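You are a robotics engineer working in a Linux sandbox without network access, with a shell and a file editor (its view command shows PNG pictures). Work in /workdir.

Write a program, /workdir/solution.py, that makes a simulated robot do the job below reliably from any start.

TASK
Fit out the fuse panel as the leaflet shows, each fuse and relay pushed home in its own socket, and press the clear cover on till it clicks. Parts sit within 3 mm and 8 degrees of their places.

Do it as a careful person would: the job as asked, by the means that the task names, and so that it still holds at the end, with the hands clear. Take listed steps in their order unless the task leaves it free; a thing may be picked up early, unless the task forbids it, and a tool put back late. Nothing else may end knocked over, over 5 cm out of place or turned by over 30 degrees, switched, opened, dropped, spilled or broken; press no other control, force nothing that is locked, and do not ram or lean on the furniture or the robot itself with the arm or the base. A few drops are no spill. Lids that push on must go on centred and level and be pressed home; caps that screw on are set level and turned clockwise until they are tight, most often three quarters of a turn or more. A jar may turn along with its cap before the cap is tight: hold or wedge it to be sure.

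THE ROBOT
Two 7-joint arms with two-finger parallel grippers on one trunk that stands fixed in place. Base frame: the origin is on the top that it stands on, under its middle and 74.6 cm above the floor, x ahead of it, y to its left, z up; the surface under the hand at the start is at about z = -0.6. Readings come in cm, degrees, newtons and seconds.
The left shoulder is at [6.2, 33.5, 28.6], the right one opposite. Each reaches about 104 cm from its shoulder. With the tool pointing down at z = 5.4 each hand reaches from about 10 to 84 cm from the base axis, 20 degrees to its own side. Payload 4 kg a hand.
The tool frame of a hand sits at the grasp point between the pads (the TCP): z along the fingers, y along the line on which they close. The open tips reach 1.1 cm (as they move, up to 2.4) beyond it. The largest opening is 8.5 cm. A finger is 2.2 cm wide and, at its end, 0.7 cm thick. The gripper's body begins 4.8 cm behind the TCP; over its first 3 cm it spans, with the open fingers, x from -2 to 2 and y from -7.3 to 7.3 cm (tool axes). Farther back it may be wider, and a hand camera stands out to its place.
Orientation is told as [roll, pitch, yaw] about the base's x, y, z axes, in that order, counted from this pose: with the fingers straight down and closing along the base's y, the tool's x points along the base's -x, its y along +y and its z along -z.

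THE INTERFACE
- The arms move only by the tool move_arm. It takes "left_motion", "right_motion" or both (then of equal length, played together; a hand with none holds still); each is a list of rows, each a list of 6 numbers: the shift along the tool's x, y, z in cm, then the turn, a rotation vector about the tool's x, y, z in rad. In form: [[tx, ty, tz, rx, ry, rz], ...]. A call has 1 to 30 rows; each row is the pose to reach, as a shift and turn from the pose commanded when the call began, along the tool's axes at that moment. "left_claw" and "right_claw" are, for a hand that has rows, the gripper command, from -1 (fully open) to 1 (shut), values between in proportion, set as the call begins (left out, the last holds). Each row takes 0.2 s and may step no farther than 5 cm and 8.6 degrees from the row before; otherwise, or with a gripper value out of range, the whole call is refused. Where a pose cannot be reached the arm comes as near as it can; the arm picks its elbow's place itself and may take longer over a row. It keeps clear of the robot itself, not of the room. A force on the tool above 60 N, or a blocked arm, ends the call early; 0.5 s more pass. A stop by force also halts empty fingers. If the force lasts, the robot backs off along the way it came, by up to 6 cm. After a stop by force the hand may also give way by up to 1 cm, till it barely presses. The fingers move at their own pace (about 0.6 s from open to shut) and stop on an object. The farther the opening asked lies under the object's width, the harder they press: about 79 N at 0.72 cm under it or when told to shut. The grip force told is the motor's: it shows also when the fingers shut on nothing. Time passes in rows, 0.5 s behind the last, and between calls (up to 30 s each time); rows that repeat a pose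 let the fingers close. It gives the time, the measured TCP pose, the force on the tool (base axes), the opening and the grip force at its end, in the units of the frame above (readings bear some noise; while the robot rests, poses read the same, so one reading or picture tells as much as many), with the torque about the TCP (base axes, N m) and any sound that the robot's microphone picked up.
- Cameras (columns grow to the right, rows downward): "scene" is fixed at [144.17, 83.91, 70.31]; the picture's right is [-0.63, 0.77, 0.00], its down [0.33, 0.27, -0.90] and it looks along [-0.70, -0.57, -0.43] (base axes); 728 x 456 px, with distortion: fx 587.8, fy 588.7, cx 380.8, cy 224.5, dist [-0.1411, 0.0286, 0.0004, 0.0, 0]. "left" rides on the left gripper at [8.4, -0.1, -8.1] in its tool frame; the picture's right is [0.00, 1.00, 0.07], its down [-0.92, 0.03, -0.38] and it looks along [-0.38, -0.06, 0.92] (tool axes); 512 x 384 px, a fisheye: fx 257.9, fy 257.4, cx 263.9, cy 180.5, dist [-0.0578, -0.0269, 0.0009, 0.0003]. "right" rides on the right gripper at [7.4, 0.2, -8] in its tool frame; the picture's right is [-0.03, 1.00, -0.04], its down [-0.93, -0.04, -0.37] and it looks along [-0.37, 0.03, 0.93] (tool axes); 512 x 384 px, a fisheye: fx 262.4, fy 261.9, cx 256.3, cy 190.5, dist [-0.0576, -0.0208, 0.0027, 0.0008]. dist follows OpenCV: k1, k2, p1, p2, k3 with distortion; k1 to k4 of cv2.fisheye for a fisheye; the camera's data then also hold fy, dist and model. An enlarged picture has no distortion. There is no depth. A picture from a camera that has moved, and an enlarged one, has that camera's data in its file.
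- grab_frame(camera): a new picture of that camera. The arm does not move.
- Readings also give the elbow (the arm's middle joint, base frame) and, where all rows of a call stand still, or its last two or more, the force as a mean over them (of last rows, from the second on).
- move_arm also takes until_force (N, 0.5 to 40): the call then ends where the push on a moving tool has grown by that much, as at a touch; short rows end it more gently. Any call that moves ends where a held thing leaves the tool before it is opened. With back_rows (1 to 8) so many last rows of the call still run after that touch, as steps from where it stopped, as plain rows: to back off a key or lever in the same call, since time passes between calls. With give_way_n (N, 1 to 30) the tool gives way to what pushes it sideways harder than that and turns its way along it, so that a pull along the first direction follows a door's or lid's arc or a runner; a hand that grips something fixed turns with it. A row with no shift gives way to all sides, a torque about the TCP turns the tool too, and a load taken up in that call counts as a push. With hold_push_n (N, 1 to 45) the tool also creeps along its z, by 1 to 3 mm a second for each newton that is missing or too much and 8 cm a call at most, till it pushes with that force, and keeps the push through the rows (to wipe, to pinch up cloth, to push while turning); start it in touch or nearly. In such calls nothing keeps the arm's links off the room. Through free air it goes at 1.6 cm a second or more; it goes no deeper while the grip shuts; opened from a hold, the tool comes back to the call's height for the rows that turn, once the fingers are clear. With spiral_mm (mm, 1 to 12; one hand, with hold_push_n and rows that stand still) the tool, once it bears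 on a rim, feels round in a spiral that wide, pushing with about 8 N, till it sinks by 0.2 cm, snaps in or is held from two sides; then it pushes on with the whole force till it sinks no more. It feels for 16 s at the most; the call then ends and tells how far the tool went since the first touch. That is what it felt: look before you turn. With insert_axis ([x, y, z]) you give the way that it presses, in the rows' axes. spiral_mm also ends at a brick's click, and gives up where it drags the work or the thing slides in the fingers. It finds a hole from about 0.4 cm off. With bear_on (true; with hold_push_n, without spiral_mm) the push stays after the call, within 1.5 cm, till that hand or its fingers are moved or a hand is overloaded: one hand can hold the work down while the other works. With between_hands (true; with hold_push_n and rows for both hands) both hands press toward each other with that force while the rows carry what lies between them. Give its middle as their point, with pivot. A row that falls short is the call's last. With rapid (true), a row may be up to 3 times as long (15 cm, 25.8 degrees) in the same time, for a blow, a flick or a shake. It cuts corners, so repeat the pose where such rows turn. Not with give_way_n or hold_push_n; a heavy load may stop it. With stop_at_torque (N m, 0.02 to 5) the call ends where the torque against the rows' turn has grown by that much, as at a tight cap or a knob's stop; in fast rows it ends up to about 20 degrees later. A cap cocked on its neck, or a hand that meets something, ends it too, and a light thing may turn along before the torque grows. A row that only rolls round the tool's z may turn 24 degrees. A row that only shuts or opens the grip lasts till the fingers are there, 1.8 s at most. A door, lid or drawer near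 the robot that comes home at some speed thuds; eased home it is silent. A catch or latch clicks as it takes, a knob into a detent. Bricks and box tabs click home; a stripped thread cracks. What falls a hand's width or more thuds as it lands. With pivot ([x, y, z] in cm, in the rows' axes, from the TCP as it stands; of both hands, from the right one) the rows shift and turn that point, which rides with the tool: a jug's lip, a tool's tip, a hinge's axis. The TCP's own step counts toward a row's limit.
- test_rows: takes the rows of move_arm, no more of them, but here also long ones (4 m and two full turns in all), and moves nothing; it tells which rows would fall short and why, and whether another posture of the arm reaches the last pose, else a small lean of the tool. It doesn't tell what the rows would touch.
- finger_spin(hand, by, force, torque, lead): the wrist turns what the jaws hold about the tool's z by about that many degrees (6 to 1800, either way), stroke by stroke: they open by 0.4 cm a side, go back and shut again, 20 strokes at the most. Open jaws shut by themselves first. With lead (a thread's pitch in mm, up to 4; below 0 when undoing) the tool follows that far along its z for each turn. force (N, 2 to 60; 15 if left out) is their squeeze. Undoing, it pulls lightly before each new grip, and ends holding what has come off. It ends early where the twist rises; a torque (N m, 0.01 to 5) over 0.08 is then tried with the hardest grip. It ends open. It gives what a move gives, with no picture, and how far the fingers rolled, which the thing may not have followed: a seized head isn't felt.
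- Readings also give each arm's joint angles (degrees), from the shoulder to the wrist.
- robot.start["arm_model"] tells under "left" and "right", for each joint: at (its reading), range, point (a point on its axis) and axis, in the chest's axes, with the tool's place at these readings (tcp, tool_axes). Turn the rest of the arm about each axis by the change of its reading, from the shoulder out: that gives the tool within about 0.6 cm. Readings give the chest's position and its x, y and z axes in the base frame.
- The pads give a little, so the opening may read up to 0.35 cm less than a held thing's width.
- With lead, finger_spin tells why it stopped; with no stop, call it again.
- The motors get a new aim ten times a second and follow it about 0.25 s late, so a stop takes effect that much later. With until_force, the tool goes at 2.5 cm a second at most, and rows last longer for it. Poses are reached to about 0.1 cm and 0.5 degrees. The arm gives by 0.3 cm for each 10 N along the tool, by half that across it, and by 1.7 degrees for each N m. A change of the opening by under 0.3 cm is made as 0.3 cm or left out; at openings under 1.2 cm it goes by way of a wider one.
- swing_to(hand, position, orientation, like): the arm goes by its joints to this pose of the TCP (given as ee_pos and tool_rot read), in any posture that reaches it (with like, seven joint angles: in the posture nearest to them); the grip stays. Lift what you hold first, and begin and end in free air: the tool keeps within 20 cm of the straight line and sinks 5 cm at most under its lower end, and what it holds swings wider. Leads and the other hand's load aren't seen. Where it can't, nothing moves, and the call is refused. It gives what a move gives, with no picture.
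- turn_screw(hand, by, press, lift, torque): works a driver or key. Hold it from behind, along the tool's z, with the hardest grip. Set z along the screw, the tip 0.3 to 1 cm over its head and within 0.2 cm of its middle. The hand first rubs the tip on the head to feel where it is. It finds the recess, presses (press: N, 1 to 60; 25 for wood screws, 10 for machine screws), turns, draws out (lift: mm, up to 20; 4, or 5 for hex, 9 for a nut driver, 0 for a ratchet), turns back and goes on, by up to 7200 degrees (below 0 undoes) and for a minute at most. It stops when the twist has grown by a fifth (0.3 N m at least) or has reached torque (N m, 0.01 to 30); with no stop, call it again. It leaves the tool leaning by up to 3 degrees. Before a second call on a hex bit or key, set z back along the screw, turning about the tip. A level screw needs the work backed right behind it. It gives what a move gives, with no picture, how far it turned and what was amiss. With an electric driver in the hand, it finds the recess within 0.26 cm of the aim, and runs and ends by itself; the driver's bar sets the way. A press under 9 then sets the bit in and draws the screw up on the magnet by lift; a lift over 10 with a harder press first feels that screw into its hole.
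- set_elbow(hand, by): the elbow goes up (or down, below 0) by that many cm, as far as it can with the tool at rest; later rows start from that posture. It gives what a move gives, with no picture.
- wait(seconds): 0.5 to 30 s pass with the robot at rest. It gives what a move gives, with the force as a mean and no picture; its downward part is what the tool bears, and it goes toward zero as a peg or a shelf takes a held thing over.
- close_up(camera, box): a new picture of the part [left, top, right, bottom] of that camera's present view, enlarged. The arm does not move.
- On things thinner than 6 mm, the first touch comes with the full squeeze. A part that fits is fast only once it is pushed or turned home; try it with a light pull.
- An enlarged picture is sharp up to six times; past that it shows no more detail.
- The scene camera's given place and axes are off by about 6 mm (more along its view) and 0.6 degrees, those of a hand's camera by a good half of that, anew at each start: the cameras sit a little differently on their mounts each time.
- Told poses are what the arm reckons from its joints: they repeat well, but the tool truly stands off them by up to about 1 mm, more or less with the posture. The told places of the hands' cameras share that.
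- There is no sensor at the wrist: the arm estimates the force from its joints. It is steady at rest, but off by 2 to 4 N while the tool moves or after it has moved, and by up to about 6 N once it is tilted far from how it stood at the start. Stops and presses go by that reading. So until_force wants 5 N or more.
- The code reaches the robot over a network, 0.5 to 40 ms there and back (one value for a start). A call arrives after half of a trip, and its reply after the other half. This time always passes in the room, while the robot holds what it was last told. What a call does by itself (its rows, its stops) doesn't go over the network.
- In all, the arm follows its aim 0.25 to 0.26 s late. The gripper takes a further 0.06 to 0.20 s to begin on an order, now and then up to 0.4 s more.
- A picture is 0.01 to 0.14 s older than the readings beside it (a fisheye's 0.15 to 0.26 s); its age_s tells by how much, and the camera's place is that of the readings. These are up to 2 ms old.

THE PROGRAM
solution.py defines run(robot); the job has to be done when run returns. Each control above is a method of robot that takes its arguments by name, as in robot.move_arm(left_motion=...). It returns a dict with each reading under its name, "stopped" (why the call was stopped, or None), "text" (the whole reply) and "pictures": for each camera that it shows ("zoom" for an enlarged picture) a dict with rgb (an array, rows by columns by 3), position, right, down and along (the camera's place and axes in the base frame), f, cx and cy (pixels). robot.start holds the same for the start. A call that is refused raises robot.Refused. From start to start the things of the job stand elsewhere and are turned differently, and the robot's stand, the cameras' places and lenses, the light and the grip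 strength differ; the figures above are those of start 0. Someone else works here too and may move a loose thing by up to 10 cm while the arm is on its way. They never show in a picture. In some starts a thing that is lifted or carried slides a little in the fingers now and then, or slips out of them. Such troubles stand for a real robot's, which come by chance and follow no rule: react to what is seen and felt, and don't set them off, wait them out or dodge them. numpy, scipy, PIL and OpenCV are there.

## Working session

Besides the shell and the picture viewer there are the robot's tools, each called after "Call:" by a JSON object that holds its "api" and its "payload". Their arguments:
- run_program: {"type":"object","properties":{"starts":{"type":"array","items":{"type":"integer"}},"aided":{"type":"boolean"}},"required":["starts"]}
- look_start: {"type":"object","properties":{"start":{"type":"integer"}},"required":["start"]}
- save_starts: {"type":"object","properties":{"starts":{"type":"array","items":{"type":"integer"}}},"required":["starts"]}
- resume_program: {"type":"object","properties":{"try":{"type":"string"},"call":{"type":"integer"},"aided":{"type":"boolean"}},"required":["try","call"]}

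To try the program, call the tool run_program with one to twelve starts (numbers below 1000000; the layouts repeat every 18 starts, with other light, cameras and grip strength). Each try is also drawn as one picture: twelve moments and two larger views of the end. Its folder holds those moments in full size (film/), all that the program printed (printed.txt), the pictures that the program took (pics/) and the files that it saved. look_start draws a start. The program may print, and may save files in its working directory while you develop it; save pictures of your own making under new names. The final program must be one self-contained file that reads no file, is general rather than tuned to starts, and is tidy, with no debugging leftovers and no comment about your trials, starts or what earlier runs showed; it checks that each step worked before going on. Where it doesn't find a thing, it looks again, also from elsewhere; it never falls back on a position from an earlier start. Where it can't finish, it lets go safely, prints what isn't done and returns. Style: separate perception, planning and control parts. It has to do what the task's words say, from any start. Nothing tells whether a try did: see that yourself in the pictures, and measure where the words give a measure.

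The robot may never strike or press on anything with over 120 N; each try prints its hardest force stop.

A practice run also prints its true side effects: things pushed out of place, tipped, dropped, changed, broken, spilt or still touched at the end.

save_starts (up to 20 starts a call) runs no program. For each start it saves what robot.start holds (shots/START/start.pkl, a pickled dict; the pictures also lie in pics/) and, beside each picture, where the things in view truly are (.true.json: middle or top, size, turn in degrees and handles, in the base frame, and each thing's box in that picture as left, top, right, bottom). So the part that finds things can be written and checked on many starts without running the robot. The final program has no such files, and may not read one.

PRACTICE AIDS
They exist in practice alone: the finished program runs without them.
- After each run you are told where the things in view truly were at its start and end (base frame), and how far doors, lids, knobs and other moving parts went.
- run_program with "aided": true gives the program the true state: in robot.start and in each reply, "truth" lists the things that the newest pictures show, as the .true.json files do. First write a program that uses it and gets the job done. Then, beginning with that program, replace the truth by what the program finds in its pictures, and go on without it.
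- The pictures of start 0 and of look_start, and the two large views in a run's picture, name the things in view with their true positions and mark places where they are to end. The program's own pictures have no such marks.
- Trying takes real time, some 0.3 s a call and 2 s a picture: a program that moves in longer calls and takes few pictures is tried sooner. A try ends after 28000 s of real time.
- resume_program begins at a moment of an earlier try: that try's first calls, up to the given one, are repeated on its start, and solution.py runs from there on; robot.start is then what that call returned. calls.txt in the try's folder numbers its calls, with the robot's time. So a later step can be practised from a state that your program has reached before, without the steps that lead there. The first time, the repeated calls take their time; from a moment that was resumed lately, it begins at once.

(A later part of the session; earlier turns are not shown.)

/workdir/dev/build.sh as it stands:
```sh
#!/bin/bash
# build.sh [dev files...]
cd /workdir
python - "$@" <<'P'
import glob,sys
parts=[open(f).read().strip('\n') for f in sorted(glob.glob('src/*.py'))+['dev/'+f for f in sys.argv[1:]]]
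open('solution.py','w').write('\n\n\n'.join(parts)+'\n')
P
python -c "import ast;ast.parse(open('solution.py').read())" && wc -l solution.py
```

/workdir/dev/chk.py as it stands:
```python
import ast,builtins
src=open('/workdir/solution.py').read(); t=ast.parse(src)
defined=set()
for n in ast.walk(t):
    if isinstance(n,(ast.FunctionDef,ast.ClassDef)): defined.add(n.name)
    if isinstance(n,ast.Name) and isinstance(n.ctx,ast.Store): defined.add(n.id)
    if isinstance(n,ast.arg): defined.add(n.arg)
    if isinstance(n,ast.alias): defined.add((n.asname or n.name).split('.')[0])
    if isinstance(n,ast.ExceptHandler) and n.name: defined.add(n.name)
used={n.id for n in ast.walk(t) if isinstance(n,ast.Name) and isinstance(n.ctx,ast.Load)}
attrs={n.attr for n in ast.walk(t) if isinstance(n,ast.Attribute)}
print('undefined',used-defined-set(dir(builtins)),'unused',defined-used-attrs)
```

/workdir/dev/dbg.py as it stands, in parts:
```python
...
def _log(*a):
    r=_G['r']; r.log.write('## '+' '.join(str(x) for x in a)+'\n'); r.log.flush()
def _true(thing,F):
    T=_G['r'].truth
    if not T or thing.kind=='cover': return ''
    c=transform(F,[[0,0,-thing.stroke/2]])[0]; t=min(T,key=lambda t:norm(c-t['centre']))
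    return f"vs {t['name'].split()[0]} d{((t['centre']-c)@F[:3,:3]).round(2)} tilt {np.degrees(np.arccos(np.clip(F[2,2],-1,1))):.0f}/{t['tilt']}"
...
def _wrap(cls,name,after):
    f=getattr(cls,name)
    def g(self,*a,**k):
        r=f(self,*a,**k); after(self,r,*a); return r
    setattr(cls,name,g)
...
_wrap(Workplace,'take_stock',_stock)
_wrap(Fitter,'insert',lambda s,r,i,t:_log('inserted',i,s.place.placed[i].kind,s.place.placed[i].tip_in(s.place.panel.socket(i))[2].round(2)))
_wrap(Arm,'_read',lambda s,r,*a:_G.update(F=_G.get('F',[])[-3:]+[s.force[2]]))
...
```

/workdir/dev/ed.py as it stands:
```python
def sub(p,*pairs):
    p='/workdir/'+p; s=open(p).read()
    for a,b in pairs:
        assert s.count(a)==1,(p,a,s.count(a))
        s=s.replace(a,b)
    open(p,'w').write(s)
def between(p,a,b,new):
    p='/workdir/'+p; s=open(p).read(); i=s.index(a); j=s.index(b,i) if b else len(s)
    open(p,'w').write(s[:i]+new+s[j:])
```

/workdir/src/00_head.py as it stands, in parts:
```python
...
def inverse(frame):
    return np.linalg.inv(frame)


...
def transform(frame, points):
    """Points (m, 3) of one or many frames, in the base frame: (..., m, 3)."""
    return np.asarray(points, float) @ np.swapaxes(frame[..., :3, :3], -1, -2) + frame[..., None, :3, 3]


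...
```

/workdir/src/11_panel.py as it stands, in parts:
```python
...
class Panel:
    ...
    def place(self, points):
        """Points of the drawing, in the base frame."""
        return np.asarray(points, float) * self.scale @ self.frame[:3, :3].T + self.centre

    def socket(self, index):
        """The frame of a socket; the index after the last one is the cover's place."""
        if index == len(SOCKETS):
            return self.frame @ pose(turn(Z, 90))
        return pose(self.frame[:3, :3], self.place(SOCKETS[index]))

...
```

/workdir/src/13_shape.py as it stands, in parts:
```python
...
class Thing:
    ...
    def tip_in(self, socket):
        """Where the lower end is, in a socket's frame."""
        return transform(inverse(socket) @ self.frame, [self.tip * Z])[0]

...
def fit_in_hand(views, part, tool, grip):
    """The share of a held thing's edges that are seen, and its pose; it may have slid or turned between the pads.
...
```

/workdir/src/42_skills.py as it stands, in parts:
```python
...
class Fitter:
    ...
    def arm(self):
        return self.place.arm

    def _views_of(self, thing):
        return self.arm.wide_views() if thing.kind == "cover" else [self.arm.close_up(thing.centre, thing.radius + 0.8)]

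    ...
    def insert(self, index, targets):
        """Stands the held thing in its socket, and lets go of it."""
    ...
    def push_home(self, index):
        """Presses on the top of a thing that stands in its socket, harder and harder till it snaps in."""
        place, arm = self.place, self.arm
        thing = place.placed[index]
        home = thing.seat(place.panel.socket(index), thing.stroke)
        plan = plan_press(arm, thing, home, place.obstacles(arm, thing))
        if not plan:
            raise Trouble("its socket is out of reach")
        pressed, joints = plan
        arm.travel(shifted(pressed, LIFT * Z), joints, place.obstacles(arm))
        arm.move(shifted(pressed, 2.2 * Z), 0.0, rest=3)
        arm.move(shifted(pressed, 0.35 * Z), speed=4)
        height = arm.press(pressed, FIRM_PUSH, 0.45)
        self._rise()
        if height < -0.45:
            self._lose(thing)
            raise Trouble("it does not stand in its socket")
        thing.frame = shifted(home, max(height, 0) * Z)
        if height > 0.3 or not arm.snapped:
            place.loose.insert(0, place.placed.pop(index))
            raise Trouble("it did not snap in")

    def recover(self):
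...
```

```bash
cd /workdir && sed -n 130,349p src/13_shape.py
```

```text
    def cells(self, offsets):
        local = offsets @ self.axes
        return local[..., :2] / (1 + local[..., 2:] / self.distance) / self.cell

    def edges(self):
        """Edge strength times the cosine and the sine of twice the edge's direction."""
        channels = edge_channels(self.rgb)
        dx, dy = cv2.Scharr(channels, -1, 1, 0) / 16, cv2.Scharr(channels, -1, 0, 1) / 16
        level = cv2.dilate((dx * dx + dy * dy).sum(-1), np.ones((3, 3))) + 0.07 ** 2
        return [1.4 * cv2.GaussianBlur(a.sum(-1) / level * self.shown, (0, 0), 0.7) for a in (dy * dy - dx * dx, -2 * dx * dy)]


def unhidden(points, eye, solids):
    """Whether the points are in view past solids that stand close to them."""
    rays = points + np.multiply.outer([0.1, 0.4, 0.8, 1.3, 1.9, 2.6, 3.5, 4.5], unit(eye - points))
    return gaps(solids, as_balls(rays), 0.1).min(0) > -0.03


def match_scores(view, part, axes, centres, solids=()):
    """How well the shape explains the view, for each orientation (rows) and place (columns)."""
    middle, cell = centres.mean(0), part.cell
    window, reach = int(part.radius / cell), int(1.15 * norm(centres - middle).max() / cell) + 1
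    patch = Patch(view, middle, window + reach, cell)
    colours = Colours(view, patch.rgb)
    layers = np.array(patch.edges() + [colours.body(part) * patch.shown, colours.pale * patch.shown], np.float32)
    side = layers.shape[1]

    def indices(points, layer):
        cells = np.clip(np.rint(patch.cells(points @ np.swapaxes(axes, 1, 2))), -window, window).astype(int) + side // 2
        return (layer * side + cells[..., 1]) * side + cells[..., 0]

    def in_view(points):
        return unhidden(middle + points @ np.swapaxes(axes, 1, 2), patch.eye, solids) if solids else 1

    eyes = ((patch.eye - middle) @ axes)[:, None]
    edges = part.coarse_edges
    along = edges[:, 1] @ np.swapaxes(axes, 1, 2) @ patch.axes[:, :2]
    angle = 2 * np.arctan2(along[..., 1], along[..., 0])
    seen = part.edge_weights(edges, eyes) * in_view(edges[:, 0])
    on_edges = seen * norm(along)
    areas = part.half.prod() / np.abs(part.faces[:, 1] @ part.half) * in_view(part.faces[:, 0])
    on_body = 1.2 * areas * np.maximum((unit(eyes - part.faces[:, 0]) * part.faces[:, 1]).sum(-1), 0)
    on_pins = ~part.hidden(part.pin_spots, eyes) * in_view(part.pin_spots) * (0.15 + 0.85 * np.abs(unit(eyes)[..., 0]))
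    weights = np.hstack([on_edges * np.cos(angle), on_edges * np.sin(angle), on_body, on_pins]).astype(np.float32)
    places = np.hstack([indices(points, layer) for layer, points in
                        enumerate((edges[:, 0], edges[:, 0], part.faces[:, 0], part.pin_spots))])
    used, columns = np.unique(places.ravel(), return_inverse=True)
    templates = csr_matrix((weights.ravel(), columns, np.arange(len(axes) + 1) * weights.shape[1]))
    templates.eliminate_zeros()
    shifts = np.clip(np.rint(patch.cells(centres - middle)), -reach, reach).astype(int) @ [1, side]
    shifts, which = np.unique(shifts, return_inverse=True)
    full = (np.hstack([on_edges * seen, 0 * seen, on_body, on_pins]) * patch.shown.ravel()[places % side ** 2]).sum(1) + 8
    return (templates @ layers.ravel()[used[:, None] + shifts] / np.float32(full[:, None]))[:, which]


def best_matches(views, part, axes, centres, count):
    """The best few clearly different poses among all these orientations at all these places."""
    scores = sum(match_scores(view, part, axes, centres) for view in views) / len(views)
    places, best = scores.argmax(1), scores.max(1)
    matches = []
    while len(matches) < count and best.max() > -1:
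        index = best.argmax()
        matches.append((best[index], pose(axes[index], centres[places[index]])))
        alike = np.einsum("nij,ij->nj", axes, axes[index])
        best[(np.abs(alike[:, 0]) > 0.9) & (alike[:, 2] > 0.9)] = -1
    return matches


def edge_misses(view, channels, part, frame, reach, solids):
    """For the edge samples in view: their places, normals, how far off the picture has them, and their weights."""
    edges = part.edges
    weights = part.edge_weights(edges, transform(inverse(frame), [view.position]))
    points, rays = transform(frame, edges[:, 0]), transform(frame, edges[:, 0]) - view.position
    normals = np.cross(edges[:, 1] @ frame[:3, :3].T, unit(rays))
    lengths, normals = norm(normals), unit(normals)
    outward = (unit(edges[:, 2] + edges[:, 3]) @ frame[:3, :3].T * normals).sum(1)
    rounding = part.rounding * (np.abs(edges[:, 0]) < part.half).all(1)
    points = points + normals * (rounding * np.where(weights == 1, np.sign(outward), outward))[:, None]
    keep = (weights > 0) & (lengths > 0.25) & unhidden(points, view.position, solids)
    points, normals = points[keep], normals[keep]
    grain = max(norm(rays).mean() / view.focal[0], 0.03)
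    offsets = np.arange(-reach - 2 * grain, reach + 2.01 * grain, grain / 2)
    profiles, shown = view.sample(channels, points[:, None] + normals[:, None] * offsets[:, None])
    slopes = 5 * norm(ndimage.gaussian_filter1d(profiles, 1.3, axis=1, order=1, mode="nearest"))
    crests = slopes == ndimage.maximum_filter1d(slopes, 3, axis=1)
    merit = crests * slopes / (slopes + 0.15) * np.exp(-0.7 * (offsets / (reach + grain)) ** 2)
    near = np.abs(np.arange(len(offsets)) - merit.argmax(1)[:, None]) <= 1
    misses, contrast = peak(slopes * near, offsets)
    return points, normals, misses, weights[keep] ** 2 * lengths[keep] * shown.all(1), ramp(contrast, 0.02, 0.08), grain


def refine(views, part, frame, freedom, axes=np.eye(3), solids=()):
    """Moves a pose onto the edges in the views; returns it and the share of its edges that are there.

    The freedom tells how far it may be off along and about the given axes, in cm and degrees.
    """
    channels = [edge_channels(view.rgb) for view in views]
    stiffness = np.kron(np.eye(2), axes.T) / np.r_[freedom[:3], np.radians(freedom[3:])][:, None]
    moved = np.zeros(6)
    for reach in (0.3, 0.2, 0.12, 0.08, 0.08):
        rows, wanted, shares = [stiffness], [-stiffness @ moved], []
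        for view, image in zip(views, channels):
            points, normals, misses, weights, found, grain = edge_misses(view, image, part, frame, reach, solids)
            trust = np.sqrt(weights * found / (1 + (misses / (0.4 * reach)) ** 2)) / grain
            rows.append(np.hstack([normals, np.cross(points - frame[:3, 3], normals)]) * trust[:, None])
            wanted.append(misses * trust)
            shares.append((weights * found * ramp(np.abs(misses), 0.06 + 0.6 * grain, 0.02 + 0.3 * grain)).sum() / max(weights.sum(), 20))
        step = np.linalg.lstsq(np.vstack(rows), np.concatenate(wanted), rcond=None)[0]
        frame = pose(rotation(step[3:]) @ frame[:3, :3], frame[:3, 3] + step[:3])
        moved += step
    return frame, np.mean(shares)


def isolation(view, part, frame):
    """The share of the body's outline beyond which its colour does not go on."""
    patch = Patch(view, frame[:3, 3], 36, 0.1)
    corners = patch.cells(grid(*[[-1, 1]] * 3) * part.half @ frame[:3, :3].T) + 36
    body = cv2.fillConvexPoly(np.zeros((73, 73), np.uint8), cv2.convexHull(np.rint(corners).astype(np.int32)), 1)
    beyond = ndimage.distance_transform_edt(1 - body) - ndimage.distance_transform_edt(body)
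    channels = edge_channels(patch.rgb)
    own = np.median(channels[beyond < -1], 0)
    return ramp(norm(channels[(beyond > 3) & (beyond < 7)] - own), 0.1, 0.25).mean()


def print_agreement(views, part, frame):
    """The share of the faces in view that look as they should: the top printed, the others plain."""
    spots = grid(*[np.linspace(-0.6, 0.6, 13)] * 2)
    plane = np.c_[spots, np.ones(len(spots))]
    agreements, weights = [0.5], [0.1]
    for view, normal in itertools.product(views, np.vstack([np.eye(3), -np.eye(3)])):
        points = transform(frame, (normal + spots @ np.eye(3)[normal == 0]) * part.half)
        facing = unit(view.position - points.mean(0)) @ frame[:3, :3] @ normal
        if facing > 0.25:
            logs = np.log(view.sample(view.rgb, points)[0].mean(-1) + 20)
            printed = ramp(np.std(logs - plane @ np.linalg.lstsq(plane, logs, rcond=None)[0]), 0.03, 0.09)
            agreements.append(printed if normal[2] > 0 else 1 - printed)
            weights.append(facing)
    return np.average(agreements, weights=weights)


def best_fit(views, part, frames, freedom, solids=()):
    """Refines each pose and returns the best one's quality, from 0 to about 1, and the pose."""
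    fits = []
    solids = [solid for solid in solids if solid.distance(frames[0][:3, 3]) < part.radius + 4]
    for frame in frames:
        frame, share = refine(views, part, frame, freedom, solids=solids)
        match = np.mean([match_scores(view, part, frame[None, :3, :3], frame[None, :3, 3], solids) for view in views])
        isolated = np.mean([isolation(view, part, frame) for view in views])
        overlap = -min([solid.distance(transform(frame, part.skin())).min() for solid in solids], default=0)
        printing = 1 if part.kind == "cover" else 0.75 + 0.27 * print_agreement(views, part, frame)
        fits.append(((share + match) / 2 * min(isolated + 0.15, 1) * ramp(overlap, 1.2, 0.25) * printing, frame))
    return max(fits, key=lambda fit: fit[0])


def all_orientations(step_deg=13):
    """Evenly spread orientations, without the half turn about z that leaves a part the same."""
    count = int(41253 / step_deg ** 2)
    tilts = turn(Z, 137.508 * np.arange(count)) @ turn(Y, np.degrees(np.arccos(np.linspace(1, -1, count))))
    return (tilts[:, None] @ turn(Z, spread(0, 180, step_deg))).reshape(-1, 3, 3)


def both_ways_round(frames):
    """The poses, and the same poses turned by half a turn about their z, which leaves a thing the same."""
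    frames = np.reshape(frames, (-1, 4, 4))
    return np.vstack([frames, frames @ pose(turn(Z, 180))])


def look_alikes(part, frame):
    """The poses in which the body fills about the same room, with the pins on any side."""
    turns = Rotation.create_group("O").as_matrix()
    turns = turns[(np.abs(np.abs(turns) @ part.half - part.half).max(1) < 0.25) & (turns[..., 0].sum(1) > 0)]
    return frame @ pose(turns)


def fit_lying(views, part, spot, level, solids, reach=1.2):
    """The best pose of a thing that lies squarely at a level near a spot."""
    steps, frames = np.arange(-reach, reach + 0.01, 0.125), []
    yaws = turn(Z, spread(0, 360, min(6, 30 / part.radius)))
    for rest in part.rests:
        centres = grid(spot[0] + steps, spot[1] + steps, [level + rest[2, 3]])
        frames += [frame for _, frame in best_matches(views, part, yaws @ rest[:3, :3], centres, 2)]
    return best_fit(views, part, frames, (1, 1, 0.004, 0.1, 0.1, 20), solids)


def fit_anyhow(views, part, spot, solids, reach=1.4):
    """The best pose of a part that may stand or lean in any way near a spot."""
    offsets, freedom = grid(*[np.arange(-reach, reach + 0.01, 0.2)] * 3), (1, 1, 0.5, 20, 20, 20)
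    matches = best_matches(views, part, all_orientations(), spot + offsets[norm(offsets) < 1.15 * reach], 10)
    _, frame = best_fit(views, part, [frame for _, frame in matches], freedom, solids)
    _, frame = best_fit(views, part, look_alikes(part, frame), freedom, solids)
    nudges = np.vstack([0 * Z, np.eye(3), -np.eye(3)])
    return best_fit(views, part, pose(turn(nudges, 9) @ frame[:3, :3], frame[:3, 3] + 0.18 * np.cross(Z, nudges)), freedom, solids)


def lying_or_leaning(lying_fit, leaning_fit, lead):
    """The fit that is to be believed: the free one only if it is a different pose, and better by a lead."""
    alike = any(np.less(difference(way, leaning_fit[1]), (0.3, 5)).all() for way in both_ways_round(lying_fit[1]))
    if alike:
        return max(lying_fit[0], leaning_fit[0]), lying_fit[1]
    return leaning_fit if leaning_fit[0] > lying_fit[0] + lead else lying_fit


def fit_in_hand(views, part, tool, grip):
    """The share of a held thing's edges that are seen, and its pose; it may have slid or turned between the pads.

    A turn, or a shift along the line of sight, hardly shows, so it is believed only where nothing else fits.
    """
    frame, closing = tool @ inverse(grip), tool[:3, 1]
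    across = unit(np.cross(closing, frame[:3, 3] - views[0].position))
    axes = np.stack([across, closing, np.cross(across, closing)], -1)

    def best(shifts, turns_deg, freedom):
        fits = [refine(views, part, pose(turn(closing, degrees) @ frame[:3, :3], frame[:3, 3] + shift * across), freedom, axes)
                for shift, degrees in grid(shifts, turns_deg)]
        return max(fits, key=lambda fit: fit[1] - np.dot(difference(fit[0], frame), (0.06, 0.002)))[::-1]

    shifts = [0] if part.kind == "cover" else [0, -0.45, 0.45]
    straight = best(shifts, [0], (0.3, 0.03, 0.02, 0.3, 0.3, 0.3))
    return straight if straight[0] > 0.5 else best(shifts, (0, -14, 14), (0.3, 0.03, 0.2, 0.3, 5, 0.3))
```

```bash
cd /workdir && cat > dev/e.py <<'E'
from ed import *
sub('src/42_skills.py',
('''            place.loose.insert(0, place.placed.pop(index))
''','''            place.loose.insert(0, place.placed.pop(index))
            thing.quality = 0.2
'''))
sub('dev/dbg.py',
("_wrap(Fitter,'insert',lambda s,r,i,t:_log('inserted',i,s.place.placed[i].kind,s.place.placed[i].tip_in(s.place.panel.socket(i))[2].round(2)))",
"""_wrap(Fitter,'insert',lambda s,r,i,t:_log('inserted',i,s.place.placed[i].kind))
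def _pin(s,r,socket):
    t=s.held; q,F=fit_in_hand(s._views_of(t),t,s.arm.tool,s.grip)
    _log('pushin',t.kind,r,t.tip_in(socket).round(2),'seen',f'q{q:.2f}',transform(inverse(socket)@F,[t.tip*Z])[0].round(2),_true(t,t.frame))
_wrap(Fitter,'_push_in',_pin)"""))
E
(cd dev && python e.py); dev/build.sh rec.py dbg.py && python dev/chk.py | tail -5
```

```text
2306 solution.py
undefined set() unused {'_', 'zlib', '__getattr__'}
```

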